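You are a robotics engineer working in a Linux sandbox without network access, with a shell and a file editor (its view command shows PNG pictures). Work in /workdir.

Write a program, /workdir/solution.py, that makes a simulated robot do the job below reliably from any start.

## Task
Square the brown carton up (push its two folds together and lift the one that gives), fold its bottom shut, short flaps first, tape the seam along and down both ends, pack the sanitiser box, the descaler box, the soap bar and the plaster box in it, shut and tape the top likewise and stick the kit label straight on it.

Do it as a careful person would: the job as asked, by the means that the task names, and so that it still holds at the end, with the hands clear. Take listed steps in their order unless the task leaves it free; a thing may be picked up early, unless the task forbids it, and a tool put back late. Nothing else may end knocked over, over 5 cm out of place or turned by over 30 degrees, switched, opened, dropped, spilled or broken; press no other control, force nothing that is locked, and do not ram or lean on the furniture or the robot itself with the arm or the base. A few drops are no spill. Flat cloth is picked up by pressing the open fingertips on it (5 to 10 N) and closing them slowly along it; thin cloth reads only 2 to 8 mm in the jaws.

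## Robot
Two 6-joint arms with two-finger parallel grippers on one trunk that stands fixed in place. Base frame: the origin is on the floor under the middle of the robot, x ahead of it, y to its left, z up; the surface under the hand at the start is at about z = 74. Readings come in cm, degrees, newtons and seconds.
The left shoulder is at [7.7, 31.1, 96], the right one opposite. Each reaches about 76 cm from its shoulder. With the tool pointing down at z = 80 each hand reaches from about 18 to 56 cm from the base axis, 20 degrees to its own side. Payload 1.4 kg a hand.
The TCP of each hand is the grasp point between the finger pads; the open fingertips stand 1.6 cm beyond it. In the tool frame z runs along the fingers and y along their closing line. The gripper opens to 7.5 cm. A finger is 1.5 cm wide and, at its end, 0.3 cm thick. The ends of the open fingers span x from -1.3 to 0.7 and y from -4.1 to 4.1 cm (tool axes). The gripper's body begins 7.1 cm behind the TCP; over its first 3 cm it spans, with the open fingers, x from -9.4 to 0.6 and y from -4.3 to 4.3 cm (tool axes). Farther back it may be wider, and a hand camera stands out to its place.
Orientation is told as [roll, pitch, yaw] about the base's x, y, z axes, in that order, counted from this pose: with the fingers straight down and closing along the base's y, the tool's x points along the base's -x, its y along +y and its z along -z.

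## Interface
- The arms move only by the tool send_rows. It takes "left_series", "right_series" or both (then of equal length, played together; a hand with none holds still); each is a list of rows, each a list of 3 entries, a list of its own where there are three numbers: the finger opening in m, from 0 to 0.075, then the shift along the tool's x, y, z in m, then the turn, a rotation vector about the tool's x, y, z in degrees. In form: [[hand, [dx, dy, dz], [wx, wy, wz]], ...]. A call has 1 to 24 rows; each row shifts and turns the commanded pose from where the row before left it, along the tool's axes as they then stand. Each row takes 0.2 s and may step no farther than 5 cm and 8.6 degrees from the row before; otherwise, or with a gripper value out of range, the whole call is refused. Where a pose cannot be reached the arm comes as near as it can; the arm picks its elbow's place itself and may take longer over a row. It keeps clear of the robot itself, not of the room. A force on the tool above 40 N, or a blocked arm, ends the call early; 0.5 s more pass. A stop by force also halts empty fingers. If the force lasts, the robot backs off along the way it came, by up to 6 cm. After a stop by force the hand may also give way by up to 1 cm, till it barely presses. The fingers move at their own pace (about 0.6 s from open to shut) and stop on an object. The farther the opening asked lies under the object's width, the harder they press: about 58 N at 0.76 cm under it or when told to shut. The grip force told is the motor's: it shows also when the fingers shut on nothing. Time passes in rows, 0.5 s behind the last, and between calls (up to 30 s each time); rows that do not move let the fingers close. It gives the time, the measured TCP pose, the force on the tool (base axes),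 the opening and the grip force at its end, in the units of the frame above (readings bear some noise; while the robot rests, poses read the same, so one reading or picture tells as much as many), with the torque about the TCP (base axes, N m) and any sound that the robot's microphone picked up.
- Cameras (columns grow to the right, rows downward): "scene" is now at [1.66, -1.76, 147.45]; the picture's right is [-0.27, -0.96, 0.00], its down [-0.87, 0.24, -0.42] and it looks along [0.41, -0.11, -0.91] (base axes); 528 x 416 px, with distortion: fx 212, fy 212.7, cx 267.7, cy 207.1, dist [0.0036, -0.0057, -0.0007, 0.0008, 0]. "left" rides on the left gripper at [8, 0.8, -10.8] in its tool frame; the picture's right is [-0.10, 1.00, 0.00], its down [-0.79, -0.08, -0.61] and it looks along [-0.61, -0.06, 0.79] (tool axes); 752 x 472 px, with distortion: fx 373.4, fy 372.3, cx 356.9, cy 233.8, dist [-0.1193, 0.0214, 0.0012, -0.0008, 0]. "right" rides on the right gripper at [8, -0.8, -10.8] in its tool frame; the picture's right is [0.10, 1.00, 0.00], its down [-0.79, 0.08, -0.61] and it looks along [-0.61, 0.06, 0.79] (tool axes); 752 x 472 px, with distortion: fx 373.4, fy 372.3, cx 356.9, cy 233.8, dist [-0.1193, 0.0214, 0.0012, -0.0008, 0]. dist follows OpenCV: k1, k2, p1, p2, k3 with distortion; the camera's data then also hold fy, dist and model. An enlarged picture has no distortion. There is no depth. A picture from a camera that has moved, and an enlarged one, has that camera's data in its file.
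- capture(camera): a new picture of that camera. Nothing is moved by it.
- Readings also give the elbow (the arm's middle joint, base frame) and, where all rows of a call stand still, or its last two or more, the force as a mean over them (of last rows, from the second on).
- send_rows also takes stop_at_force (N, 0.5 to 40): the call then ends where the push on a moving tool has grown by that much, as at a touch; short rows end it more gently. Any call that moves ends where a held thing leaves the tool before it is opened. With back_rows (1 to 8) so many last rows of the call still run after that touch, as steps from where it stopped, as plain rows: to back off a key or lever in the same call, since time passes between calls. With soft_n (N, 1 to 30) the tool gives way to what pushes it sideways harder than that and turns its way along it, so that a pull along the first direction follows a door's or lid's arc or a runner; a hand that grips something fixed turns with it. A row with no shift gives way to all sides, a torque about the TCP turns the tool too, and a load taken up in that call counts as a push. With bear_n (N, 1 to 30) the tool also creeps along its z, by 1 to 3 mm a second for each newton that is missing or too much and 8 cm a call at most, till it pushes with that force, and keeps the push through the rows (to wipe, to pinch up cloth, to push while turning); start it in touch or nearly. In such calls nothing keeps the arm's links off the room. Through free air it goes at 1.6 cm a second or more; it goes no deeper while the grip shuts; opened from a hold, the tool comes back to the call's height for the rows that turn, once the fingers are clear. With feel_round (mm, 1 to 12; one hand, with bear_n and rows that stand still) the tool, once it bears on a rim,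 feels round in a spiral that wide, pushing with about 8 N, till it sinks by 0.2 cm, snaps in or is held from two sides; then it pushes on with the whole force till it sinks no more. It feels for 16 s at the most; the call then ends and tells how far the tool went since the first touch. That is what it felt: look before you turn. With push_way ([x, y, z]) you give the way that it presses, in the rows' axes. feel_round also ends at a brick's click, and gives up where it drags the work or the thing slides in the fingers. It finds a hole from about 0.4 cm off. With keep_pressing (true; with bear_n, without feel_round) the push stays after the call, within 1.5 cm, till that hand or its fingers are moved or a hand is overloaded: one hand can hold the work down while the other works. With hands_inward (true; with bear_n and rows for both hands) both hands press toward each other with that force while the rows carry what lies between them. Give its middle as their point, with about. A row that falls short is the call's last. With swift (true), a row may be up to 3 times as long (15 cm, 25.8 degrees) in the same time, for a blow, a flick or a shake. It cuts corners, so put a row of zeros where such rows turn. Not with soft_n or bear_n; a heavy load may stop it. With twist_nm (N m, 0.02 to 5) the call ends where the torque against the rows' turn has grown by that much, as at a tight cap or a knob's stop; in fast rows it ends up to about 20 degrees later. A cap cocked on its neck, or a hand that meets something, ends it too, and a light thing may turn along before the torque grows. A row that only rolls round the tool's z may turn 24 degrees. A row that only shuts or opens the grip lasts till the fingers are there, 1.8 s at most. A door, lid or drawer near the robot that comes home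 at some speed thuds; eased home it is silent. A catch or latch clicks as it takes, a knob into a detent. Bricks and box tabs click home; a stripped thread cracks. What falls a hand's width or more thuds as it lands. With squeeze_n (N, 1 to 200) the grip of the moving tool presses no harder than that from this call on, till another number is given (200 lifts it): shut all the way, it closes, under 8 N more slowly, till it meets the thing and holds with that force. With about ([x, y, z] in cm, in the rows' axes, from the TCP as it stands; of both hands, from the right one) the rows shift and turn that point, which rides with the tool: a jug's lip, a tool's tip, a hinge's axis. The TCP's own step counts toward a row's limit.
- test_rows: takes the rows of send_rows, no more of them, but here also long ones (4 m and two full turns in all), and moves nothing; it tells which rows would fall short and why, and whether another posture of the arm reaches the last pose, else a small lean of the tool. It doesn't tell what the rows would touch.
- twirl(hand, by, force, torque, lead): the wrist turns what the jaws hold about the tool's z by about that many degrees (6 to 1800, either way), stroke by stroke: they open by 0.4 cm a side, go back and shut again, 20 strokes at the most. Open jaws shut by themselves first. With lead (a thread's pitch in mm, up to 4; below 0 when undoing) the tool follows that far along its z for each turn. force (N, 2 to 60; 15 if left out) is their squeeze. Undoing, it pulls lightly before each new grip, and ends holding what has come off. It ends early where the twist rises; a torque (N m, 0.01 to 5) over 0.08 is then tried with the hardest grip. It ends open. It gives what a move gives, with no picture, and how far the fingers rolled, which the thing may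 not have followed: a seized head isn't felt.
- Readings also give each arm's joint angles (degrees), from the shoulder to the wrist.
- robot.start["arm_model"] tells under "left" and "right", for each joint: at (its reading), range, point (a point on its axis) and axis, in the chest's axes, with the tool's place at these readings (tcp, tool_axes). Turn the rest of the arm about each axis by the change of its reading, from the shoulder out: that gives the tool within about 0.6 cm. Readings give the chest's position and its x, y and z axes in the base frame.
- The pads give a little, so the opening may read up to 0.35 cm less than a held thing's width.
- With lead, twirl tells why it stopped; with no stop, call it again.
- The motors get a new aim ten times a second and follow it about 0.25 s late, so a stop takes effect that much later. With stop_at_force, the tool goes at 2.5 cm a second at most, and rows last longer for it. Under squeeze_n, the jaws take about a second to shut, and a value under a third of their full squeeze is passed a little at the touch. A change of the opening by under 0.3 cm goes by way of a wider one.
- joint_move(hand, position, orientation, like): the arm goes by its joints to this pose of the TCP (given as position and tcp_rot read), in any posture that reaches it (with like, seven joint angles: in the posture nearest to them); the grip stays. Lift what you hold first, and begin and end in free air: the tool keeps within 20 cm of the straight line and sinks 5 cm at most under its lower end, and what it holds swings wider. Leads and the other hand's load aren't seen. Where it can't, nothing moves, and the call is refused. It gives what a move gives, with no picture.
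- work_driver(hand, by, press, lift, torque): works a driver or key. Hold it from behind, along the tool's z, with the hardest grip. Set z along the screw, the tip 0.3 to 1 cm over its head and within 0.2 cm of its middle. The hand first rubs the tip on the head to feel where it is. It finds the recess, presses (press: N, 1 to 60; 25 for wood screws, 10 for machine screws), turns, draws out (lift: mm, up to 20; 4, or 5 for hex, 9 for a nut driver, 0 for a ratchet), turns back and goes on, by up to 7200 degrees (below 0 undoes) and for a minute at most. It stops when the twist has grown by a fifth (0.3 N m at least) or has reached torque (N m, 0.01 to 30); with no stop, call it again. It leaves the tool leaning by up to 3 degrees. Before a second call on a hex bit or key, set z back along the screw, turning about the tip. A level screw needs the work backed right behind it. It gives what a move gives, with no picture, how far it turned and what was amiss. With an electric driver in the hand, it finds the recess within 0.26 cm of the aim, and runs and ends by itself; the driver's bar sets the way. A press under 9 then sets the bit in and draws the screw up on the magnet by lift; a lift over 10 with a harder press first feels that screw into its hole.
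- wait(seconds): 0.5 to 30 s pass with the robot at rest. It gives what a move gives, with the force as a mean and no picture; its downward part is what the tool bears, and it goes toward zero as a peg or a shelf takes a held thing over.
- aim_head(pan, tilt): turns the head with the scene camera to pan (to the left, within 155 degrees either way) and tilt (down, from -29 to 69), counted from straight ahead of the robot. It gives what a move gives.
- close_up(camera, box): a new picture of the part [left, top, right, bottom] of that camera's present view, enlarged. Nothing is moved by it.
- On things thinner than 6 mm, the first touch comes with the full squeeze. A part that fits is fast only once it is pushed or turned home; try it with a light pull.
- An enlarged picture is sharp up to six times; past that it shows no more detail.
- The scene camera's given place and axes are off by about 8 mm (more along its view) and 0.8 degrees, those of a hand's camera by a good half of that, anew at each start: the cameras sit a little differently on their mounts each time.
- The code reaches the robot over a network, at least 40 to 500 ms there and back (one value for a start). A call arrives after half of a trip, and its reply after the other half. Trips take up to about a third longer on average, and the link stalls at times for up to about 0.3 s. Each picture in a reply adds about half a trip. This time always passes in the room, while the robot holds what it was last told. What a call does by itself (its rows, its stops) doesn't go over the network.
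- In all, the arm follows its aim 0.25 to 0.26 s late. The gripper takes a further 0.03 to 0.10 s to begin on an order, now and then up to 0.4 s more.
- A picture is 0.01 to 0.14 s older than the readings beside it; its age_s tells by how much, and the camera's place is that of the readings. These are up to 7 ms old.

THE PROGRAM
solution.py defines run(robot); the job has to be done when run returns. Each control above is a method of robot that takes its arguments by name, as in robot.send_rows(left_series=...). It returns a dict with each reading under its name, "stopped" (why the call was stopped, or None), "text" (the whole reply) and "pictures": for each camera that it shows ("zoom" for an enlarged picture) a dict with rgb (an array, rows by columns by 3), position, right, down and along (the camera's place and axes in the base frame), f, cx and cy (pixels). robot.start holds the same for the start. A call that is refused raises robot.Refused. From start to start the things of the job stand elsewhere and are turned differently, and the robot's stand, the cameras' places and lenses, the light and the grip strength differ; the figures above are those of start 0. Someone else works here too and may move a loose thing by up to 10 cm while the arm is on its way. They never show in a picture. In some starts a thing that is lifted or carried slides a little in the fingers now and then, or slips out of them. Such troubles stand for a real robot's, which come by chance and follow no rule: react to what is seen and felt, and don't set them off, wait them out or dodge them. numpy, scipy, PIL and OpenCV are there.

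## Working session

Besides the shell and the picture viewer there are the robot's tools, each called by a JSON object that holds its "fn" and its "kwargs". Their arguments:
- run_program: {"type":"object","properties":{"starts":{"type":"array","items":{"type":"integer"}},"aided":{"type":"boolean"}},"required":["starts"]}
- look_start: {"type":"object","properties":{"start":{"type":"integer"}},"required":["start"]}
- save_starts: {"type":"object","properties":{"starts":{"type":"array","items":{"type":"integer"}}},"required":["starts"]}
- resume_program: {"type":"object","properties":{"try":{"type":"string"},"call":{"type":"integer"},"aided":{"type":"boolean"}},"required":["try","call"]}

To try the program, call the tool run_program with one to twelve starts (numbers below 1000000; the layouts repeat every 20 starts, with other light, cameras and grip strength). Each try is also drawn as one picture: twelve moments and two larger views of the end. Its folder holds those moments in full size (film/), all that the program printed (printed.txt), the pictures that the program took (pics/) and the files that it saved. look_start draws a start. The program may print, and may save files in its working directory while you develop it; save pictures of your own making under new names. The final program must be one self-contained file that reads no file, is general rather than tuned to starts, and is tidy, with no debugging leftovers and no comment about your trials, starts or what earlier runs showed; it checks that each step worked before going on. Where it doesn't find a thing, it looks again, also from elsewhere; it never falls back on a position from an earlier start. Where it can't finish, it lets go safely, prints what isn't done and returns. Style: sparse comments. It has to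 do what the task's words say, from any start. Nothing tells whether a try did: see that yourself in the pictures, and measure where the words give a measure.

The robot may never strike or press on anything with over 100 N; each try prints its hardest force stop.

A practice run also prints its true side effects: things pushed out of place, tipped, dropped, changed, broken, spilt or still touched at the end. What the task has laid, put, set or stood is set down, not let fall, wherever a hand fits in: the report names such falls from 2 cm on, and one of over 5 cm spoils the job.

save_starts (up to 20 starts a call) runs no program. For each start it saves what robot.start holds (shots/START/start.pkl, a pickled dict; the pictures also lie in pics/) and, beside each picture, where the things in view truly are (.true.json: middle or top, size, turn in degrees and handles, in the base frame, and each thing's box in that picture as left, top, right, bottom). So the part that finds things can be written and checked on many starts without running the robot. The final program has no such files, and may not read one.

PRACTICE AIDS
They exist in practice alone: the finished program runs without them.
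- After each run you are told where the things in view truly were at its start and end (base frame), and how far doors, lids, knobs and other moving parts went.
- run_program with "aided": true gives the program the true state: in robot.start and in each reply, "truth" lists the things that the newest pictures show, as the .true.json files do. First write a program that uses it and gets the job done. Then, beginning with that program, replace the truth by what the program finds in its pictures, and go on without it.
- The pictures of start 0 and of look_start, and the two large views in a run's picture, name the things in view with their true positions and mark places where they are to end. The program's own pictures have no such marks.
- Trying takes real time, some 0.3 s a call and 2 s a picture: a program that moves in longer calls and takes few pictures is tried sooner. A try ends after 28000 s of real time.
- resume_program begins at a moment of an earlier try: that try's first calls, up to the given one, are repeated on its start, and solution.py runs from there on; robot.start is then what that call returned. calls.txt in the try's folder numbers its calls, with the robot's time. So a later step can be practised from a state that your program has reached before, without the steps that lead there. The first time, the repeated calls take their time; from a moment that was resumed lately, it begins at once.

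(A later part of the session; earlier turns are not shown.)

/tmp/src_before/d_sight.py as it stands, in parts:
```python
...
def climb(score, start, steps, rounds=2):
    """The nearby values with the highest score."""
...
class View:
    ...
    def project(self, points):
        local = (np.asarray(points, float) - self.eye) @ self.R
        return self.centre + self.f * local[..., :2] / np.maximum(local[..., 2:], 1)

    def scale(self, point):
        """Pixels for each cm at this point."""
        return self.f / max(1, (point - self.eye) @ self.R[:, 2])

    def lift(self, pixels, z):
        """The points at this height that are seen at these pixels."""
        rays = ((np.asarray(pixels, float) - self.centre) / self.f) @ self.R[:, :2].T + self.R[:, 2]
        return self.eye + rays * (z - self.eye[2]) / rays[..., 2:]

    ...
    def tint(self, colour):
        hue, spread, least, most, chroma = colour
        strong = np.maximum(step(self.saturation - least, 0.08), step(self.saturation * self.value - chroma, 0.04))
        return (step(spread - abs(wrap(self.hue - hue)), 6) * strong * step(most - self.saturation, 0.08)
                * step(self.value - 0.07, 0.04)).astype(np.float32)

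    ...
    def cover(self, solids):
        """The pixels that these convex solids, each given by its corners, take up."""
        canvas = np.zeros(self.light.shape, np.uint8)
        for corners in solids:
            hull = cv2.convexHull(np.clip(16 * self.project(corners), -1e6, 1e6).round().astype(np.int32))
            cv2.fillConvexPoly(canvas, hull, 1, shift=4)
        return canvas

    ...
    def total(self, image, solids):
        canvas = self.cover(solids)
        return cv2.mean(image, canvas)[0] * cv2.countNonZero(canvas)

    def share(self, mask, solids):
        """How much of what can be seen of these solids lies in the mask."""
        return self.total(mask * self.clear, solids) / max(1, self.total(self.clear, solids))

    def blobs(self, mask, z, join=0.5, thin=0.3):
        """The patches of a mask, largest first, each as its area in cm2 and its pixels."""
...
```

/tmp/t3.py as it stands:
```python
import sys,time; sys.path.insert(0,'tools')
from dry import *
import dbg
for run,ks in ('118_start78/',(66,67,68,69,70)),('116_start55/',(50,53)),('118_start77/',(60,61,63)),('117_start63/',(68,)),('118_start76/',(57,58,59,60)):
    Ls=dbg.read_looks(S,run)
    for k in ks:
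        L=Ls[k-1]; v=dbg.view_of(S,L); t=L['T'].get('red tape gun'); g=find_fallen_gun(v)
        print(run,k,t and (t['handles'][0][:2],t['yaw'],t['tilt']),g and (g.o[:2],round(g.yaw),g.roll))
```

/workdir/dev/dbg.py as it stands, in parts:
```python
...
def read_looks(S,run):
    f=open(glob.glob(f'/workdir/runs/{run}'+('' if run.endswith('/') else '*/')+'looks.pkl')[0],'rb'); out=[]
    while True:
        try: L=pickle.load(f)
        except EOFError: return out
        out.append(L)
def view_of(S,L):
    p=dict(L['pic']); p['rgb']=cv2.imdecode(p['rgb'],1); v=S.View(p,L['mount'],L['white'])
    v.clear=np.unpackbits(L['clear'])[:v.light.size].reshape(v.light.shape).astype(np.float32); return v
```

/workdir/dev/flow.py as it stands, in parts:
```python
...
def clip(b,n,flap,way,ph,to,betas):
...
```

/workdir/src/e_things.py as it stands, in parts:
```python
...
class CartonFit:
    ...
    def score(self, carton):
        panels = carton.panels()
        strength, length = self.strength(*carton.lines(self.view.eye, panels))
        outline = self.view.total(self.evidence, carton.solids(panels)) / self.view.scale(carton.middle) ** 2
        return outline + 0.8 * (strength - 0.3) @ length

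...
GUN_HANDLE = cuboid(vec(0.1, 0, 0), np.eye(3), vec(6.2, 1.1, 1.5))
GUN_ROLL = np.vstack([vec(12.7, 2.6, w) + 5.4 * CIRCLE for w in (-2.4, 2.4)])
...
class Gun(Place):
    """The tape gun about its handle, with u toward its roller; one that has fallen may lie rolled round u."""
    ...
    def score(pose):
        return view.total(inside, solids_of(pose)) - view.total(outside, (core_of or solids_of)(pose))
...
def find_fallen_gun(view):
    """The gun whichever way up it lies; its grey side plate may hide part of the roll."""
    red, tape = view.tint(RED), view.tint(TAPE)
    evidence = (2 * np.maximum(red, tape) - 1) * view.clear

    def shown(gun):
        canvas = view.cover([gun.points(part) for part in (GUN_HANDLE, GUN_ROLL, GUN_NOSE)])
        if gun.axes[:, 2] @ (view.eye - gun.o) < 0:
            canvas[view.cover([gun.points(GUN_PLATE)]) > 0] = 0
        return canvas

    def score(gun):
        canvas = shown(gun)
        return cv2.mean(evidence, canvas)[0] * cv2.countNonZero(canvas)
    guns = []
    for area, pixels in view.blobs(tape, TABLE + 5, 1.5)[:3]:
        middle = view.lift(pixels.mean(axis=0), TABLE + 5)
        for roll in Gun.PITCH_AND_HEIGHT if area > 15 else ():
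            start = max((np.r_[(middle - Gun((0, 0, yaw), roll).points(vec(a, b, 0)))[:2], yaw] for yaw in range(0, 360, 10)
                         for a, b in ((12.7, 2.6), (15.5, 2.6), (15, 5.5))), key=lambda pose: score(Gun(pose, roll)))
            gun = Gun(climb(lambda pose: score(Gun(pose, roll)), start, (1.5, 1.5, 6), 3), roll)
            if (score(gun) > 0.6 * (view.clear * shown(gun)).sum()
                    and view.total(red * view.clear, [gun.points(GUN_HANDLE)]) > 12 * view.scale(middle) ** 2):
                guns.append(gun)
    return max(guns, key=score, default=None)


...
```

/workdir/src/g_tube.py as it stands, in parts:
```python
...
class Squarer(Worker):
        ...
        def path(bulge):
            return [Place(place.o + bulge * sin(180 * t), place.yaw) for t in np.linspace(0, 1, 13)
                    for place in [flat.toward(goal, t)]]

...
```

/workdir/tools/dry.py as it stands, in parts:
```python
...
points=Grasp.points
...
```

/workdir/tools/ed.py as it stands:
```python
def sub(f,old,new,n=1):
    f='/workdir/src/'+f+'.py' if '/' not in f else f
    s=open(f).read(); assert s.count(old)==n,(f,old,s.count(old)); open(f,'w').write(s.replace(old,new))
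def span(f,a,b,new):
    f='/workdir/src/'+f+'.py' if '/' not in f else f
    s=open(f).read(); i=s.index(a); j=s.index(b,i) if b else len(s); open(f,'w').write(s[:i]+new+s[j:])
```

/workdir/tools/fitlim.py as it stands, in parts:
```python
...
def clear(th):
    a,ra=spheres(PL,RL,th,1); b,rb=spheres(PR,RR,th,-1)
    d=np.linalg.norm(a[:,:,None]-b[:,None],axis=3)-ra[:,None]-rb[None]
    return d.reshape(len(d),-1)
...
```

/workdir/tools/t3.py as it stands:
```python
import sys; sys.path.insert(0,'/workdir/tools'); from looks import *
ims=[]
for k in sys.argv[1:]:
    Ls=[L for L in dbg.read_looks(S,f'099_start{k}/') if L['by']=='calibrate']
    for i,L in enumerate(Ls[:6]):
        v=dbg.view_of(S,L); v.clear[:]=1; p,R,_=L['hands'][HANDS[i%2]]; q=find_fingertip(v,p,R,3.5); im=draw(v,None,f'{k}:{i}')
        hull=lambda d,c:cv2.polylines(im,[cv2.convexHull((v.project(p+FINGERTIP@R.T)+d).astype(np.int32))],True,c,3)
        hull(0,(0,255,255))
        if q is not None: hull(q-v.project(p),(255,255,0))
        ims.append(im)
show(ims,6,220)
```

```bash
cd /workdir; cat > /tmp/t4.py <<'E'
import sys,time; sys.path.insert(0,'tools')
from dry import *
import dbg
ims=[]
for run,k,roll in ('118_start78/',67,-90),('118_start78/',69,-90),('118_start77/',63,180):
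    L=dbg.read_looks(S,run)[k-1]; v=dbg.view_of(S,L); t=L['T']['red tape gun']; g=Gun((*t['handles'][0][:2],t['yaw']),roll)
    red,tape=v.tint(RED),v.tint(TAPE); c=v.cover([g.points(p) for p in (GUN_HANDLE,GUN_ROLL,GUN_NOSE)]); c[v.cover([g.points(GUN_PLATE)])>0]=0
    print(k,(np.maximum(red,tape)*c*v.clear).sum()/(c*v.clear).sum(),v.total(red*v.clear,[g.points(GUN_HANDLE)])/v.scale(g.o)**2,[(round(a),v.lift(p.mean(0),79)[:2].round()) for a,p in v.blobs(tape,79,1.5)])
    im=(np.clip(v.rgb*1.2,0,1)*255*(.5+.5*v.clear[...,None])).astype(np.uint8).copy(); im[...,2]=np.maximum(im[...,2],255*np.maximum(red,tape)); cv2.drawContours(im,cv2.findContours(c,1,1)[0],-1,(0,255,0),1)
    p=g(9,0,3); c=v.project(p).astype(int); r=int(19*v.scale(p)); ims.append(cv2.resize(im[max(0,c[1]-r):c[1]+r,max(0,c[0]-r):c[0]+r],(330,330)))
cv2.imwrite('view/a.png',np.hstack(ims)[...,::-1])
E
python /tmp/t4.py
```

```text
67 0.7510152 45.28881229337493 [(32, array([ 47., -58.])), (20, array([ 52., -21.])), (14, array([36., 21.])), (11, array([ 39., -52.])), (12, array([ 44., -70.])), (13, array([ 62., -40.])), (4, array([39., 22.])), (3, array([ 79., -29.]))]
69 0.77579063 44.92364577562905 [(34, array([ 47., -58.])), (20, array([ 52., -21.])), (12, array([ 39., -52.])), (14, array([ 62., -40.])), (12, array([ 44., -70.])), (6, array([ 79., -30.])), (2, array([ 94., -61.])), (1, array([ 68., -19.]))]
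63 0.6560888 38.15068322715309 [(14, array([ 38., -38.])), (15, array([ 47., -43.])), (14, array([ 52., -23.])), (11, array([ 65., -40.])), (4, array([ 40., -29.])), (4, array([ 82., -29.])), (0, array([ 70., -19.])), (0, array([ 68., -22.]))]
```

View /workdir/view/a.png

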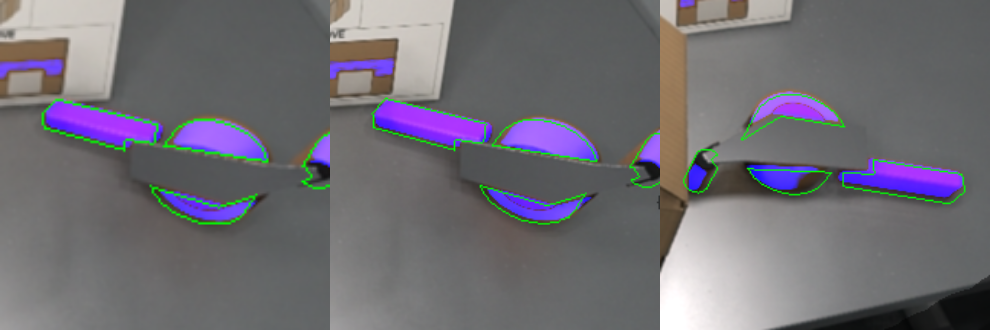

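```bash
cd /workdir; cat > /tmp/e6.py <<'E'
from ed import *
span('src/e_things.py','''    for area, pixels in view.blobs(tape, TABLE + 5, 1.5)[:3]:
        middle''','''    return max(guns''','''    for area, pixels in view.blobs(red, TABLE + 3)[:3]:
        handle = view.lift(pixels.mean(axis=0), TABLE + 2.5)
        for roll in Gun.PITCH_AND_HEIGHT if area > 14 else ():
            start = max((np.r_[handle[:2], yaw] for yaw in range(0, 360, 6)), key=lambda pose: score(Gun(pose, roll)))
            gun = Gun(climb(lambda pose: score(Gun(pose, roll)), start, (1.5, 1.5, 6), 3), roll)
            if (score(gun) > 0.2 * (view.clear * shown(gun)).sum() and view.share(red, [gun.points(GUN_HANDLE)]) > 0.6
                    and view.total(tape * view.clear, [gun.points(GUN_ROLL)]) > 10 * view.scale(handle) ** 2):
                guns.append(gun)
''')
E
PYTHONPATH=tools python /tmp/e6.py; python /tmp/t3.py
```

```text
118_start78/ 66 ([53.1, -46.1], -141.0, 90) (array([ 53.1, -46.5]), -140, -90)
118_start78/ 67 ([53.1, -46.1], -141.0, 90) (array([ 53.1, -46.5]), -140, -90)
118_start78/ 68 ([53.1, -46.1], -141.0, 90) None
118_start78/ 69 ([53.1, -46.1], -141.0, 90) (array([ 53.1, -46.6]), -141, -90)
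118_start78/ 70 ([53.1, -46.1], -141.0, 90) (array([ 53.1, -46.8]), -141, -90)
116_start55/ 50 ([49.0, -66.7], 17.0, 90) (array([ 49.8, -66.9]), 17, 90)
116_start55/ 53 ([49.0, -66.7], 17.0, 90) None
118_start77/ 60 ([35.7, -53.6], 69.0, 176) (array([ 36.2, -53.2]), 68, 180)
118_start77/ 61 ([35.7, -53.6], 69.0, 176) (array([ 36.4, -53.4]), 70, 180)
118_start77/ 63 ([35.7, -53.6], 69.0, 176) (array([ 36.3, -53.5]), 69, 180)
117_start63/ 68 ([49.0, -58.7], 132.0, 176) None
118_start76/ 57 None None
118_start76/ 58 ([31.8, -62.7], 23.0, 0) None
118_start76/ 59 ([31.8, -62.7], 23.0, 0) (array([ 32.3, -62.9]), 23, 0)
118_start76/ 60 ([31.8, -62.7], 23.0, 0) None
```

{"fn": "run_program", "kwargs": {"starts": [81,72,82,86,88,90,74,75], "aided": true}}

```text
start 81: the program ran to its end; ended at 486 s after 214 calls; force stops 0; side effects: none; picture: runs/119_start81/film.png
truly, at the start (base frame, cm): brown carton middle [33.8, -28.2, 74.2], turned -73.0 degrees; sanitiser box middle [33.1, -8.1, 76.6], turned -180.0 degrees; brown carton inside top [29.6, -29.5, 81.3], turned -73.0 degrees; descaler box middle [21.1, -8.7, 76.3], turned -175.0 degrees; soap bar middle [32.7, 0.3, 76.1], turned -180.0 degrees; plaster box middle [20.7, -0.3, 76.2], turned -175.0 degrees; kit label middle [43.7, -1.6, 81.5], turned -97.0 degrees; brown carton left bottom flap middle [25.1, -27.7, 74.8], turned to 0.0 degrees (shut 90.0, open 0.0); stores board middle [26.9, -4.2, 74.4], turned -177.0 degrees; brown carton front bottom flap middle [25.6, -30.7, 74.2], turned to 0.0 degrees (shut 90.0, open 0.0); brown carton left wall middle [33.0, -25.4, 74.8], turned to 2.0 degrees (shut 90.0, open 0.0); brown carton back bottom flap middle [29.6, -44.1, 75.1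], turned to 0.0 degrees (shut 90.0, open 0.0); brown carton back wall middle [37.8, -41.6, 75.1], turned to 178.0 degrees (shut 90.0, open 0.0); brown carton left top flap middle [40.9, -23.0, 74.8], turned to 0.0 degrees (shut 90.0, open 0.0); label feeder middle [47.5, -2.0, 77.7], turned -97.0 degrees; brown carton front top flap middle [42.1, -25.8, 74.2], turned to 0.0 degrees (shut 90.0, open 0.0)
truly, at the end (base frame, cm): brown carton middle [38.1, -33.5, 86.1], turned -31.0 degrees; sanitiser box middle [33.5, -5.5, 76.6], turned -173.0 degrees; brown carton inside top [41.8, -27.3, 90.6], turned -31.0 degrees; descaler box middle [21.7, -7.4, 76.3], turned -168.0 degrees; soap bar middle [32.1, 2.8, 76.1], turned -173.0 degrees; plaster box middle [20.3, 0.8, 76.2], turned -168.0 degrees; kit label middle [43.7, -1.6, 81.5], turned -97.0 degrees; brown carton front bottom flap middle [38.1, -33.5, 94.8], turned to -1.3 degrees (shut 90.0, open 0.0); brown carton left bottom flap middle [32.9, -22.0, 94.4], turned to -0.6 degrees (shut 90.0, open 0.0); red tape gun middle [33.8, -59.4, 76.9], turned 7.0 degrees; brown carton right bottom flap middle [50.3, -32.4, 94.4], turned to 1.2 degrees (shut 90.0, open 0.0); brown carton left wall middle [32.9, -22.0, 86.1], turned to 91.4 degrees (shut 90.0, open 0.0); brown carton front top flap middle [38.1, -33.5, 77.5], turned to -0.4 degrees (shut 90.0, open 0.0); brown carton right wall middle [50.4, -32.4, 86.1], turned to 91.4 degrees (shut 90.0, open 0.0); brown carton back bottom flap middle [45.8, -19.8, 94.5], turned to -21.8 degrees (shut 90.0, open 0.0); folded teal t-shirt middle [48.3, 57.8, 76.9], turned -89.0 degrees
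truly, parts that move: brown carton left bottom flap turns from 90 (shut) to 0 (open) degrees: 0 at the start, -0.6 to 0.6 on the way, -0.6 at the end; brown carton front bottom flap turns from 90 (shut) to 0 (open) degrees: 0 at the start, -8 to 0.5 on the way, -1.3 at the end; brown carton left wall turns from 90 (shut) to 0 (open) degrees: 2 at the start, 2 to 135 on the way, 91.4 at the end; brown carton back bottom flap turns from 90 (shut) to 0 (open) degrees: 0 at the start, -43.7 to 0.6 on the way, -21.8 at the end; brown carton back wall turns from 90 (shut) to 0 (open) degrees: 178 at the start, 45 to 178 on the way, 88.6 at the end; brown carton left top flap turns from 90 (shut) to 0 (open) degrees: 0 at the start, -1.3 to 0 on the way, -1.1 at the end; brown carton front top flap turns from 90 (shut) to 0 (open) degrees: 0 at the start, -1.4 to 1.5 on the way, -0.4 at the end; brown carton back top flap turns from 90 (shut) to 0 (open) degrees: 0 at the start, -0.5 to 0 on the way, -0.3 at the end
crack, try 1: the flap did not come up

start 72: the program ran to its end; ended at 342 s after 148 calls; force stops 0; side effects: none; picture: runs/119_start72/film.png
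truly, at the start (base frame, cm): brown carton middle [48.1, -23.1, 74.2], turned -109.0 degrees; sanitiser box middle [49.6, 8.3, 76.6], turned -92.0 degrees; brown carton inside top [43.9, -21.6, 81.3], turned -109.0 degrees; descaler box middle [49.6, -3.7, 76.3], turned -88.0 degrees; soap bar middle [41.2, 8.3, 76.1], turned -92.0 degrees; plaster box middle [41.2, -3.7, 76.2], turned -88.0 degrees; kit label middle [58.9, 4.6, 81.5], turned -85.0 degrees; brown carton front bottom flap middle [39.9, -20.2, 74.2], turned to 0.0 degrees (shut 90.0, open 0.0); brown carton left bottom flap middle [41.3, -17.5, 74.8], turned to 0.0 degrees (shut 90.0, open 0.0); brown carton back bottom flap middle [35.3, -33.4, 75.1], turned to 0.0 degrees (shut 90.0, open 0.0); brown carton left wall middle [49.1, -20.2, 74.8], turned to 2.0 degrees (shut 90.0, open 0.0); brown carton back wall middle [43.4, -36.3, 75.1], turned to 178.0 degrees (shut 90.0, open 0.0); brown carton left top flap middle [56.8, -23.0, 74.8], turned to 0.0 degrees (shut 90.0, open 0.0); brown carton front top flap middle [56.2, -26.0, 74.2], turned to 0.0 degrees (shut 90.0, open 0.0); brown carton back top flap middle [51.6, -39.2, 75.1], turned to 0.0 degrees (shut 90.0, open 0.0); stores board middle [45.4, 2.3, 74.4], turned -90.0 degrees
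truly, at the end (base frame, cm): brown carton middle [35.1, -31.9, 86.1], turned -31.0 degrees; sanitiser box middle [49.6, 8.3, 76.6], turned -93.0 degrees; brown carton inside top [38.9, -25.8, 90.6], turned -31.0 degrees; descaler box middle [49.6, -3.7, 76.3], turned -88.0 degrees; soap bar middle [41.2, 8.3, 76.1], turned -93.0 degrees; plaster box middle [41.2, -3.7, 76.2], turned -88.0 degrees; kit label middle [58.9, 4.6, 81.5], turned -85.0 degrees; brown carton front bottom flap middle [35.1, -31.9, 94.8], turned to -0.8 degrees (shut 90.0, open 0.0); brown carton left bottom flap middle [30.0, -20.4, 94.4], turned to -1.3 degrees (shut 90.0, open 0.0); brown carton right bottom flap middle [47.4, -30.9, 94.4], turned to 1.2 degrees (shut 90.0, open 0.0); brown carton front top flap middle [35.1, -31.9, 77.5], turned to -0.3 degrees (shut 90.0, open 0.0); brown carton left wall middle [30.0, -20.4, 86.1], turned to 91.1 degrees (shut 90.0, open 0.0); brown carton right wall middle [47.5, -30.9, 86.1], turned to 91.1 degrees (shut 90.0, open 0.0); brown carton back bottom flap middle [43.0, -18.3, 94.5], turned to -21.5 degrees (shut 90.0, open 0.0); brown carton back wall middle [42.3, -19.5, 86.1], turned to 88.9 degrees (shut 90.0, open 0.0); brown carton left top flap middle [30.0, -20.4, 77.9], turned to -0.0 degrees (shut 90.0, open 0.0)
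truly, parts that move: brown carton front bottom flap turns from 90 (shut) to 0 (open) degrees: 0 at the start, -8.9 to 0.3 on the way, -0.8 at the end; brown carton left bottom flap turns from 90 (shut) to 0 (open) degrees: 0 at the start, -1.3 to 0 on the way, -1.3 at the end; brown carton back bottom flap turns from 90 (shut) to 0 (open) degrees: 0 at the start, -43 to 0.5 on the way, -21.5 at the end; brown carton left wall turns from 90 (shut) to 0 (open) degrees: 2 at the start, 2 to 135 on the way, 91.1 at the end; brown carton back wall turns from 90 (shut) to 0 (open) degrees: 178 at the start, 45 to 178 on the way, 88.9 at the end; brown carton left top flap turns from 90 (shut) to 0 (open) degrees: 0 at the start, 0 to 0 on the way, -0 at the end; brown carton front top flap turns from 90 (shut) to 0 (open) degrees: 0 at the start, -1.5 to 1.2 on the way, -0.3 at the end; brown carton back top flap turns from 90 (shut) to 0 (open) degrees: 0 at the start, -0.1 to 0.4 on the way, -0 at the end

start 82: the program ran to its end; ended at 279 s after 122 calls; force stops 0; side effects: none; picture: runs/119_start82/film.png
truly, at the start (base frame, cm): brown carton middle [46.9, -7.4, 74.2], turned -81.0 degrees; sanitiser box middle [36.3, 16.4, 76.6], turned 75.0 degrees; brown carton inside top [42.5, -8.2, 81.3], turned -81.0 degrees; descaler box middle [38.9, 28.1, 76.3], turned 80.0 degrees; soap bar middle [44.5, 14.5, 76.1], turned 75.0 degrees; plaster box middle [47.1, 26.3, 76.2], turned 80.0 degrees; kit label middle [57.5, 16.2, 81.5], turned -77.0 degrees; brown carton left bottom flap middle [38.2, -5.8, 74.8], turned to 0.0 degrees (shut 90.0, open 0.0); brown carton front bottom flap middle [38.4, -8.9, 74.2], turned to 0.0 degrees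 (shut 90.0, open 0.0); stores board middle [41.7, 21.3, 74.4], turned 77.0 degrees; brown carton left wall middle [46.4, -4.5, 74.8], turned to 2.0 degrees (shut 90.0, open 0.0); brown carton back bottom flap middle [40.7, -22.7, 75.1], turned to 0.0 degrees (shut 90.0, open 0.0); brown carton back wall middle [49.2, -21.2, 75.1], turned to 178.0 degrees (shut 90.0, open 0.0); brown carton left top flap middle [54.5, -3.1, 74.8], turned to 0.0 degrees (shut 90.0, open 0.0); brown carton front top flap middle [55.4, -6.0, 74.2], turned to 0.0 degrees (shut 90.0, open 0.0); label feeder middle [61.2, 17.0, 77.7], turned -77.0 degrees
truly, at the end (base frame, cm): brown carton middle [46.9, -7.4, 74.2], turned -81.0 degrees; sanitiser box middle [36.3, 16.4, 76.6], turned 75.0 degrees; brown carton inside top [42.5, -8.2, 81.3], turned -81.0 degrees; descaler box middle [38.9, 28.1, 76.3], turned 80.0 degrees; soap bar middle [44.5, 14.5, 76.1], turned 75.0 degrees; plaster box middle [47.1, 26.3, 76.2], turned 80.0 degrees; kit label middle [57.5, 16.2, 81.5], turned -77.0 degrees; red tape gun middle [47.0, -44.2, 76.9], turned 7.0 degrees; brown carton right bottom flap middle [41.5, -25.6, 74.4], turned to -0.0 degrees (shut 90.0, open 0.0); brown carton back bottom flap middle [40.7, -22.7, 75.1], turned to 0.0 degrees (shut 90.0, open 0.0); stores board middle [41.7, 21.3, 74.4], turned 77.0 degrees; brown carton right wall middle [49.7, -24.2, 74.4], turned to 2.0 degrees (shut 90.0, open 0.0); brown carton back wall middle [49.2, -21.2, 75.1], turned to 178.0 degrees (shut 90.0, open 0.0)
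truly, parts that move: brown carton left bottom flap turns from 90 (shut) to 0 (open) degrees: 0 at the start, 0 to 0 on the way, 0 at the end; brown carton front bottom flap turns from 90 (shut) to 0 (open) degrees: 0 at the start, 0 to 0 on the way, 0 at the end; brown carton left wall turns from 90 (shut) to 0 (open) degrees: 2 at the start, 2 to 2 on the way, 2 at the end; brown carton back bottom flap turns from 90 (shut) to 0 (open) degrees: 0 at the start, 0 to 0 on the way, 0 at the end; brown carton back wall turns from 90 (shut) to 0 (open) degrees: 178 at the start, 178 to 178 on the way, 178 at the end; brown carton left top flap turns from 90 (shut) to 0 (open) degrees: 0 at the start, 0 to 0 on the way, 0 at the end; brown carton front top flap turns from 90 (shut) to 0 (open) degrees: 0 at the start, 0 to 0 on the way, 0 at the end; brown carton back top flap turns from 90 (shut) to 0 (open) degrees: 0 at the start, 0 to 0 on the way, 0 at the end

start 86: the program ran to its end; ended at 255 s after 124 calls; force stops 0; side effects: none; picture: runs/119_start86/film.png
truly, at the start (base frame, cm): brown carton middle [40.2, -8.7, 74.2], turned -70.0 degrees; sanitiser box middle [37.6, 23.8, 76.6], turned -93.0 degrees; brown carton inside top [36.0, -10.2, 81.3], turned -70.0 degrees; descaler box middle [37.5, 11.8, 76.3], turned -88.0 degrees; soap bar middle [29.2, 23.8, 76.1], turned -93.0 degrees; plaster box middle [29.1, 11.8, 76.2], turned -88.0 degrees; kit label middle [54.9, 15.3, 81.5], turned -120.0 degrees; brown carton left bottom flap middle [31.4, -8.7, 74.8], turned to 0.0 degrees (shut 90.0, open 0.0); brown carton front bottom flap middle [32.1, -11.7, 74.2], turned to 0.0 degrees (shut 90.0, open 0.0); brown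 carton left wall middle [39.2, -5.9, 74.8], turned to 2.0 degrees (shut 90.0, open 0.0); brown carton back bottom flap middle [36.9, -24.8, 75.1], turned to 0.0 degrees (shut 90.0, open 0.0); stores board middle [33.3, 17.8, 74.4], turned -91.0 degrees; brown carton back wall middle [45.0, -21.9, 75.1], turned to 178.0 degrees (shut 90.0, open 0.0); brown carton left top flap middle [46.9, -3.1, 74.8], turned to 0.0 degrees (shut 90.0, open 0.0); brown carton front top flap middle [48.3, -5.8, 74.2], turned to 0.0 degrees (shut 90.0, open 0.0); brown carton back top flap middle [53.1, -18.9, 75.1], turned to 0.0 degrees (shut 90.0, open 0.0)
truly, at the end (base frame, cm): brown carton middle [40.2, -8.7, 74.2], turned -70.0 degrees; sanitiser box middle [37.6, 23.8, 76.6], turned -93.0 degrees; brown carton inside top [36.0, -10.2, 81.3], turned -70.0 degrees; descaler box middle [37.5, 11.8, 76.3], turned -88.0 degrees; soap bar middle [29.2, 23.8, 76.1], turned -93.0 degrees; plaster box middle [29.1, 11.8, 76.2], turned -88.0 degrees; kit label middle [54.9, 15.3, 81.5], turned -120.0 degrees; red tape gun middle [47.0, -51.9, 76.9], turned -7.0 degrees; brown carton back bottom flap middle [36.9, -24.8, 75.1], turned to 0.0 degrees (shut 90.0, open 0.0); stores board middle [33.3, 17.8, 74.4], turned -91.0 degrees; brown carton back wall middle [45.0, -21.9, 75.1], turned to 178.0 degrees (shut 90.0, open 0.0)
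truly, parts that move: brown carton left bottom flap turns from 90 (shut) to 0 (open) degrees: 0 at the start, 0 to 0 on the way, 0 at the end; brown carton front bottom flap turns from 90 (shut) to 0 (open) degrees: 0 at the start, 0 to 0 on the way, 0 at the end; brown carton left wall turns from 90 (shut) to 0 (open) degrees: 2 at the start, 2 to 2 on the way, 2 at the end; brown carton back bottom flap turns from 90 (shut) to 0 (open) degrees: 0 at the start, 0 to 0 on the way, 0 at the end; brown carton back wall turns from 90 (shut) to 0 (open) degrees: 178 at the start, 178 to 178 on the way, 178 at the end; brown carton left top flap turns from 90 (shut) to 0 (open) degrees: 0 at the start, 0 to 0 on the way, 0 at the end; brown carton front top flap turns from 90 (shut) to 0 (open) degrees: 0 at the start, 0 to 0 on the way, 0 at the end; brown carton back top flap turns from 90 (shut) to 0 (open) degrees: 0 at the start, 0 to 0 on the way, 0 at the end

start 88: the program ran to its end; ended at 260 s after 119 calls; force stops 0; side effects: none; picture: runs/119_start88/film.png
truly, at the start (base frame, cm): brown carton middle [42.1, -5.4, 74.2], turned -86.0 degrees; sanitiser box middle [29.5, 15.9, 76.6], turned 74.0 degrees; brown carton inside top [37.6, -5.7, 81.3], turned -86.0 degrees; descaler box middle [32.4, 27.5, 76.3], turned 78.0 degrees; soap bar middle [37.7, 13.8, 76.1], turned 74.0 degrees; plaster box middle [40.6, 25.5, 76.2], turned 78.0 degrees; kit label middle [51.8, 15.1, 81.5], turned -97.0 degrees; brown carton left bottom flap middle [33.6, -2.9, 74.8], turned to 0.0 degrees (shut 90.0, open 0.0); brown carton front bottom flap middle [33.4, -5.9, 74.2], turned to 0.0 degrees (shut 90.0, open 0.0); brown carton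 left wall middle [41.9, -2.4, 74.8], turned to 2.0 degrees (shut 90.0, open 0.0); brown carton back bottom flap middle [34.3, -19.9, 75.1], turned to 0.0 degrees (shut 90.0, open 0.0); brown carton back wall middle [42.9, -19.4, 75.1], turned to 178.0 degrees (shut 90.0, open 0.0); brown carton left top flap middle [50.1, -1.9, 74.8], turned to 0.0 degrees (shut 90.0, open 0.0); brown carton front top flap middle [50.7, -4.9, 74.2], turned to 0.0 degrees (shut 90.0, open 0.0); brown carton back top flap middle [51.6, -18.8, 75.1], turned to 0.0 degrees (shut 90.0, open 0.0); stores board middle [35.1, 20.7, 74.4], turned 76.0 degrees
truly, at the end (base frame, cm): brown carton middle [42.1, -5.4, 74.2], turned -86.0 degrees; sanitiser box middle [29.5, 15.9, 76.6], turned 74.0 degrees; brown carton inside top [37.6, -5.7, 81.3], turned -86.0 degrees; descaler box middle [32.4, 27.5, 76.3], turned 78.0 degrees; soap bar middle [37.7, 13.8, 76.1], turned 74.0 degrees; plaster box middle [40.6, 25.5, 76.2], turned 78.0 degrees; kit label middle [51.8, 15.1, 81.5], turned -97.0 degrees; red tape gun middle [43.7, -49.6, 76.9], turned -19.0 degrees; brown carton right bottom flap middle [34.9, -22.9, 74.4], turned to -0.0 degrees (shut 90.0, open 0.0); brown carton back bottom flap middle [34.3, -19.9, 75.1], turned to 0.0 degrees (shut 90.0, open 0.0); stores board middle [35.1, 20.7, 74.4], turned 76.0 degrees; brown carton right wall middle [43.1, -22.4, 74.4], turned to 2.0 degrees (shut 90.0, open 0.0); brown carton back wall middle [42.9, -19.4, 75.1], turned to 178.0 degrees (shut 90.0, open 0.0)
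truly, parts that move: brown carton left bottom flap turns from 90 (shut) to 0 (open) degrees: 0 at the start, 0 to 0 on the way, 0 at the end; brown carton front bottom flap turns from 90 (shut) to 0 (open) degrees: 0 at the start, 0 to 0 on the way, 0 at the end; brown carton left wall turns from 90 (shut) to 0 (open) degrees: 2 at the start, 2 to 2 on the way, 2 at the end; brown carton back bottom flap turns from 90 (shut) to 0 (open) degrees: 0 at the start, 0 to 0 on the way, 0 at the end; brown carton back wall turns from 90 (shut) to 0 (open) degrees: 178 at the start, 178 to 178 on the way, 178 at the end; brown carton left top flap turns from 90 (shut) to 0 (open) degrees: 0 at the start, 0 to 0 on the way, 0 at the end; brown carton front top flap turns from 90 (shut) to 0 (open) degrees: 0 at the start, 0 to 0 on the way, 0 at the end; brown carton back top flap turns from 90 (shut) to 0 (open) degrees: 0 at the start, 0 to 0 on the way, 0 at the end

start 90: the program ran to its end; ended at 170 s after 86 calls; force stops 1, the hardest at 46 N; side effects: kit gun is still touched; picture: runs/119_start90/film.png
truly, at the start (base frame, cm): brown carton middle [40.0, -10.5, 74.2], turned -67.0 degrees; sanitiser box middle [41.8, 32.2, 76.6], turned -92.0 degrees; brown carton inside top [35.9, -12.2, 81.3], turned -67.0 degrees; descaler box middle [41.9, 20.2, 76.3], turned -87.0 degrees; soap bar middle [33.4, 32.1, 76.1], turned -92.0 degrees; plaster box middle [33.5, 20.1, 76.2], turned -87.0 degrees; kit label middle [53.1, 12.1, 81.5], turned -69.0 degrees; brown carton left bottom flap middle [31.2, -11.0, 74.8], turned to 0.0 degrees (shut 90.0, open 0.0); brown carton front bottom flap middle [32.1, -13.9, 74.2], turned to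 0.0 degrees (shut 90.0, open 0.0); brown carton left wall middle [38.8, -7.7, 74.8], turned to 2.0 degrees (shut 90.0, open 0.0); brown carton back bottom flap middle [37.5, -26.7, 75.1], turned to 0.0 degrees (shut 90.0, open 0.0); brown carton left top flap middle [46.4, -4.5, 74.8], turned to 0.0 degrees (shut 90.0, open 0.0); stores board middle [37.7, 26.2, 74.4], turned -89.0 degrees; brown carton front top flap middle [48.0, -7.1, 74.2], turned to 0.0 degrees (shut 90.0, open 0.0); brown carton back wall middle [45.5, -23.4, 75.1], turned to 178.0 degrees (shut 90.0, open 0.0); brown carton back top flap middle [53.4, -20.0, 75.1], turned to 0.0 degrees (shut 90.0, open 0.0)
truly, at the end (base frame, cm): brown carton middle [41.1, -9.6, 74.2], turned -62.0 degrees; sanitiser box middle [41.8, 32.2, 76.6], turned -92.0 degrees; brown carton inside top [37.2, -11.7, 81.4], turned -62.0 degrees; descaler box middle [41.9, 20.2, 76.3], turned -87.0 degrees; soap bar middle [33.4, 32.1, 76.1], turned -92.0 degrees; plaster box middle [33.5, 20.1, 76.2], turned -87.0 degrees; kit label middle [53.1, 12.1, 81.5], turned -69.0 degrees; red tape gun middle [36.1, -35.0, 86.9], turned 83.0 degrees; brown carton back bottom flap middle [40.0, -26.0, 75.0], turned to 0.6 degrees (shut 90.0, open 0.0); brown carton back wall middle [47.6, -22.0, 75.1], turned to 178.0 degrees (shut 90.0, open 0.0); brown carton front bottom flap middle [33.5, -13.6, 74.2], turned to 0.0 degrees (shut 90.0, open 0.0); brown carton left bottom flap middle [32.4, -10.8, 74.8], turned to 0.0 degrees (shut 90.0, open 0.0); brown carton back top flap middle [55.3, -18.0, 75.1], turned to 0.0 degrees (shut 90.0, open 0.0); brown carton left wall middle [39.7, -7.0, 74.8], turned to 2.0 degrees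 (shut 90.0, open 0.0); stores board middle [37.7, 26.2, 74.4], turned -89.0 degrees; brown carton front top flap middle [48.8, -5.6, 74.2], turned to 0.0 degrees (shut 90.0, open 0.0)
truly, parts that move: brown carton left bottom flap turns from 90 (shut) to 0 (open) degrees: 0 at the start, 0 to 0 on the way, 0 at the end; brown carton front bottom flap turns from 90 (shut) to 0 (open) degrees: 0 at the start, 0 to 0 on the way, 0 at the end; brown carton left wall turns from 90 (shut) to 0 (open) degrees: 2 at the start, 2 to 2 on the way, 2 at the end; brown carton back bottom flap turns from 90 (shut) to 0 (open) degrees: 0 at the start, 0 to 0.6 on the way, 0.6 at the end; brown carton left top flap turns from 90 (shut) to 0 (open) degrees: 0 at the start, 0 to 0 on the way, 0 at the end; brown carton front top flap turns from 90 (shut) to 0 (open) degrees: 0 at the start, 0 to 0 on the way, 0 at the end; brown carton back wall turns from 90 (shut) to 0 (open) degrees: 178 at the start, 178 to 178 on the way, 178 at the end; brown carton back top flap turns from 90 (shut) to 0 (open) degrees: 0 at the start, 0 to 0 on the way, 0 at the end

start 74: the program ran to its end; ended at 193 s after 116 calls; force stops 0; side effects: none; picture: runs/119_start74/film.png
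truly, at the start (base frame, cm): brown carton middle [32.9, -14.1, 74.2], turned -75.0 degrees; sanitiser box middle [34.7, 23.1, 76.6], turned -106.0 degrees; brown carton inside top [28.6, -15.3, 81.3], turned -75.0 degrees; descaler box middle [32.0, 11.4, 76.3], turned -101.0 degrees; soap bar middle [26.6, 25.0, 76.1], turned -106.0 degrees; plaster box middle [23.8, 13.3, 76.2], turned -101.0 degrees; kit label middle [49.9, 9.3, 81.5], turned -56.0 degrees; brown carton left wall middle [32.1, -11.2, 74.8], turned to 2.0 degrees (shut 90.0, open 0.0); brown carton left top flap middle [40.1, -9.1, 74.8], turned to 0.0 degrees (shut 90.0, open 0.0); brown carton front top flap middle [41.2, -11.9, 74.2], turned to 0.0 degrees (shut 90.0, open 0.0); brown carton back wall middle [36.5, -27.6, 75.1], turned to 178.0 degrees (shut 90.0, open 0.0); brown carton back top flap middle [44.8, -25.4, 75.1], turned to 0.0 degrees (shut 90.0, open 0.0); brown carton left bottom flap middle [24.1, -13.3, 74.8], turned to 0.0 degrees (shut 90.0, open 0.0); brown carton front bottom flap middle [24.5, -16.4, 74.2], turned to 0.0 degrees (shut 90.0, open 0.0); brown carton back bottom flap middle [28.2, -29.9, 75.1], turned to 0.0 degrees (shut 90.0, open 0.0); stores board middle [29.3, 18.2, 74.4], turned -103.0 degrees
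truly, at the end (base frame, cm): brown carton middle [32.3, -15.5, 74.2], turned -73.0 degrees; sanitiser box middle [34.7, 23.1, 76.6], turned -106.0 degrees; brown carton inside top [28.0, -16.8, 81.3], turned -73.0 degrees; descaler box middle [32.0, 11.4, 76.3], turned -101.0 degrees; soap bar middle [26.6, 25.0, 76.1], turned -106.0 degrees; plaster box middle [23.8, 13.3, 76.2], turned -101.0 degrees; kit label middle [49.9, 9.3, 81.5], turned -56.0 degrees; red tape gun middle [37.6, -54.5, 76.9], turned -3.0 degrees; brown carton back bottom flap middle [28.1, -31.4, 75.0], turned to 0.5 degrees (shut 90.0, open 0.0); brown carton back wall middle [36.4, -28.9, 75.1], turned to 178.0 degrees (shut 90.0, open 0.0); stores board middle [29.3, 18.2, 74.4], turned -103.0 degrees; brown carton back top flap middle [44.6, -26.4, 75.0], turned to 0.2 degrees (shut 90.0, open 0.0); brown carton front bottom flap middle [24.0, -18.0, 74.2], turned to 0.6 degrees (shut 90.0, open 0.0); brown carton left bottom flap middle [23.5, -15.0, 74.8], turned to -0.2 degrees (shut 90.0, open 0.0); folded teal t-shirt middle [53.4, 67.8, 76.9], turned -89.0 degrees; folded teal t-shirt middle [54.1, 68.1, 74.9], turned -91.0 degrees
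truly, parts that move: brown carton left wall turns from 90 (shut) to 0 (open) degrees: 2 at the start, 2 to 2 on the way, 2 at the end; brown carton left top flap turns from 90 (shut) to 0 (open) degrees: 0 at the start, 0 to 0.2 on the way, 0.2 at the end; brown carton front top flap turns from 90 (shut) to 0 (open) degrees: 0 at the start, 0 to 0.1 on the way, 0.1 at the end; brown carton back wall turns from 90 (shut) to 0 (open) degrees: 178 at the start, 178 to 178 on the way, 178 at the end; brown carton back top flap turns from 90 (shut) to 0 (open) degrees: 0 at the start, 0 to 0.2 on the way, 0.2 at the end; brown carton left bottom flap turns from 90 (shut) to 0 (open) degrees: 0 at the start, -0.2 to 0 on the way, -0.2 at the end; brown carton front bottom flap turns from 90 (shut) to 0 (open) degrees: 0 at the start, 0 to 0.6 on the way, 0.6 at the end; brown carton back bottom flap turns from 90 (shut) to 0 (open) degrees: 0 at the start, 0 to 0.5 on the way, 0.5 at the end

start 75: the program ran to its end; ended at 161 s after 87 calls; force stops 1, the hardest at 41 N; side effects: kit gun is still touched; picture: runs/119_start75/film.png
truly, at the start (base frame, cm): brown carton middle [36.4, -11.2, 74.2], turned 14.0 degrees; sanitiser box middle [38.1, 30.1, 76.6], turned -95.0 degrees; brown carton inside top [37.5, -15.5, 81.3], turned 14.0 degrees; descaler box middle [37.6, 18.1, 76.3], turned -90.0 degrees; soap bar middle [29.7, 30.4, 76.1], turned -95.0 degrees; plaster box middle [29.2, 18.5, 76.2], turned -90.0 degrees; kit label middle [56.6, 21.0, 81.5], turned -119.0 degrees; stores board middle [33.6, 24.3, 74.4], turned -92.0 degrees; brown carton left wall middle [33.5, -11.9, 74.8], turned to 2.0 degrees (shut 90.0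, open 0.0); brown carton left bottom flap middle [35.5, -19.9, 74.8], turned to 0.0 degrees (shut 90.0, open 0.0); brown carton left top flap middle [31.5, -4.0, 74.8], turned to 0.0 degrees (shut 90.0, open 0.0); brown carton front bottom flap middle [38.5, -19.6, 74.2], turned to 0.0 degrees (shut 90.0, open 0.0); brown carton front top flap middle [34.3, -2.8, 74.2], turned to 0.0 degrees (shut 90.0, open 0.0); brown carton back wall middle [50.0, -7.8, 75.1], turned to 178.0 degrees (shut 90.0, open 0.0); brown carton back bottom flap middle [52.1, -16.1, 75.1], turned to 0.0 degrees (shut 90.0, open 0.0); label feeder middle [59.9, 19.1, 77.7], turned -119.0 degrees
truly, at the end (base frame, cm): brown carton middle [36.4, -11.0, 74.2], turned 14.0 degrees; sanitiser box middle [38.1, 30.1, 76.6], turned -95.0 degrees; brown carton inside top [37.5, -15.4, 81.3], turned 14.0 degrees; descaler box middle [37.6, 18.1, 76.3], turned -90.0 degrees; soap bar middle [29.7, 30.4, 76.1], turned -95.0 degrees; plaster box middle [29.2, 18.5, 76.2], turned -90.0 degrees; kit label middle [56.6, 21.0, 81.5], turned -119.0 degrees; red tape gun middle [42.1, -35.7, 89.5], turned 23.0 degrees; brown carton left bottom flap middle [35.4, -19.8, 74.8], turned to 0.4 degrees (shut 90.0, open 0.0); brown carton front bottom flap middle [38.5, -19.4, 74.2], turned to 0.0 degrees (shut 90.0, open 0.0); brown carton back bottom flap middle [52.1, -16.2, 75.1], turned to 0.0 degrees (shut 90.0, open 0.0); brown carton left wall middle [33.5, -11.7, 74.8], turned to 2.0 degrees (shut 90.0, open 0.0); brown carton back wall middle [50.0, -7.8, 75.1], turned to 178.0 degrees (shut 90.0, open 0.0); stores board middle [33.6, 24.3, 74.4], turned -92.0 degrees; brown carton left top flap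 middle [31.6, -3.7, 74.8], turned to 0.0 degrees (shut 90.0, open 0.0); brown carton front top flap middle [34.4, -2.6, 74.2], turned to 0.0 degrees (shut 90.0, open 0.0)
truly, parts that move: brown carton left wall turns from 90 (shut) to 0 (open) degrees: 2 at the start, 2 to 2 on the way, 2 at the end; brown carton left bottom flap turns from 90 (shut) to 0 (open) degrees: 0 at the start, 0 to 0.4 on the way, 0.4 at the end; brown carton left top flap turns from 90 (shut) to 0 (open) degrees: 0 at the start, 0 to 0 on the way, 0 at the end; brown carton front bottom flap turns from 90 (shut) to 0 (open) degrees: 0 at the start, 0 to 0 on the way, 0 at the end; brown carton front top flap turns from 90 (shut) to 0 (open) degrees: 0 at the start, 0 to 0 on the way, 0 at the end; brown carton back wall turns from 90 (shut) to 0 (open) degrees: 178 at the start, 178 to 178 on the way, 178 at the end; brown carton back bottom flap turns from 90 (shut) to 0 (open) degrees: 0 at the start, 0 to 0 on the way, 0 at the end; brown carton back top flap turns from 90 (shut) to 0 (open) degrees: 0 at the start, 0 to 0 on the way, 0 at the end
```

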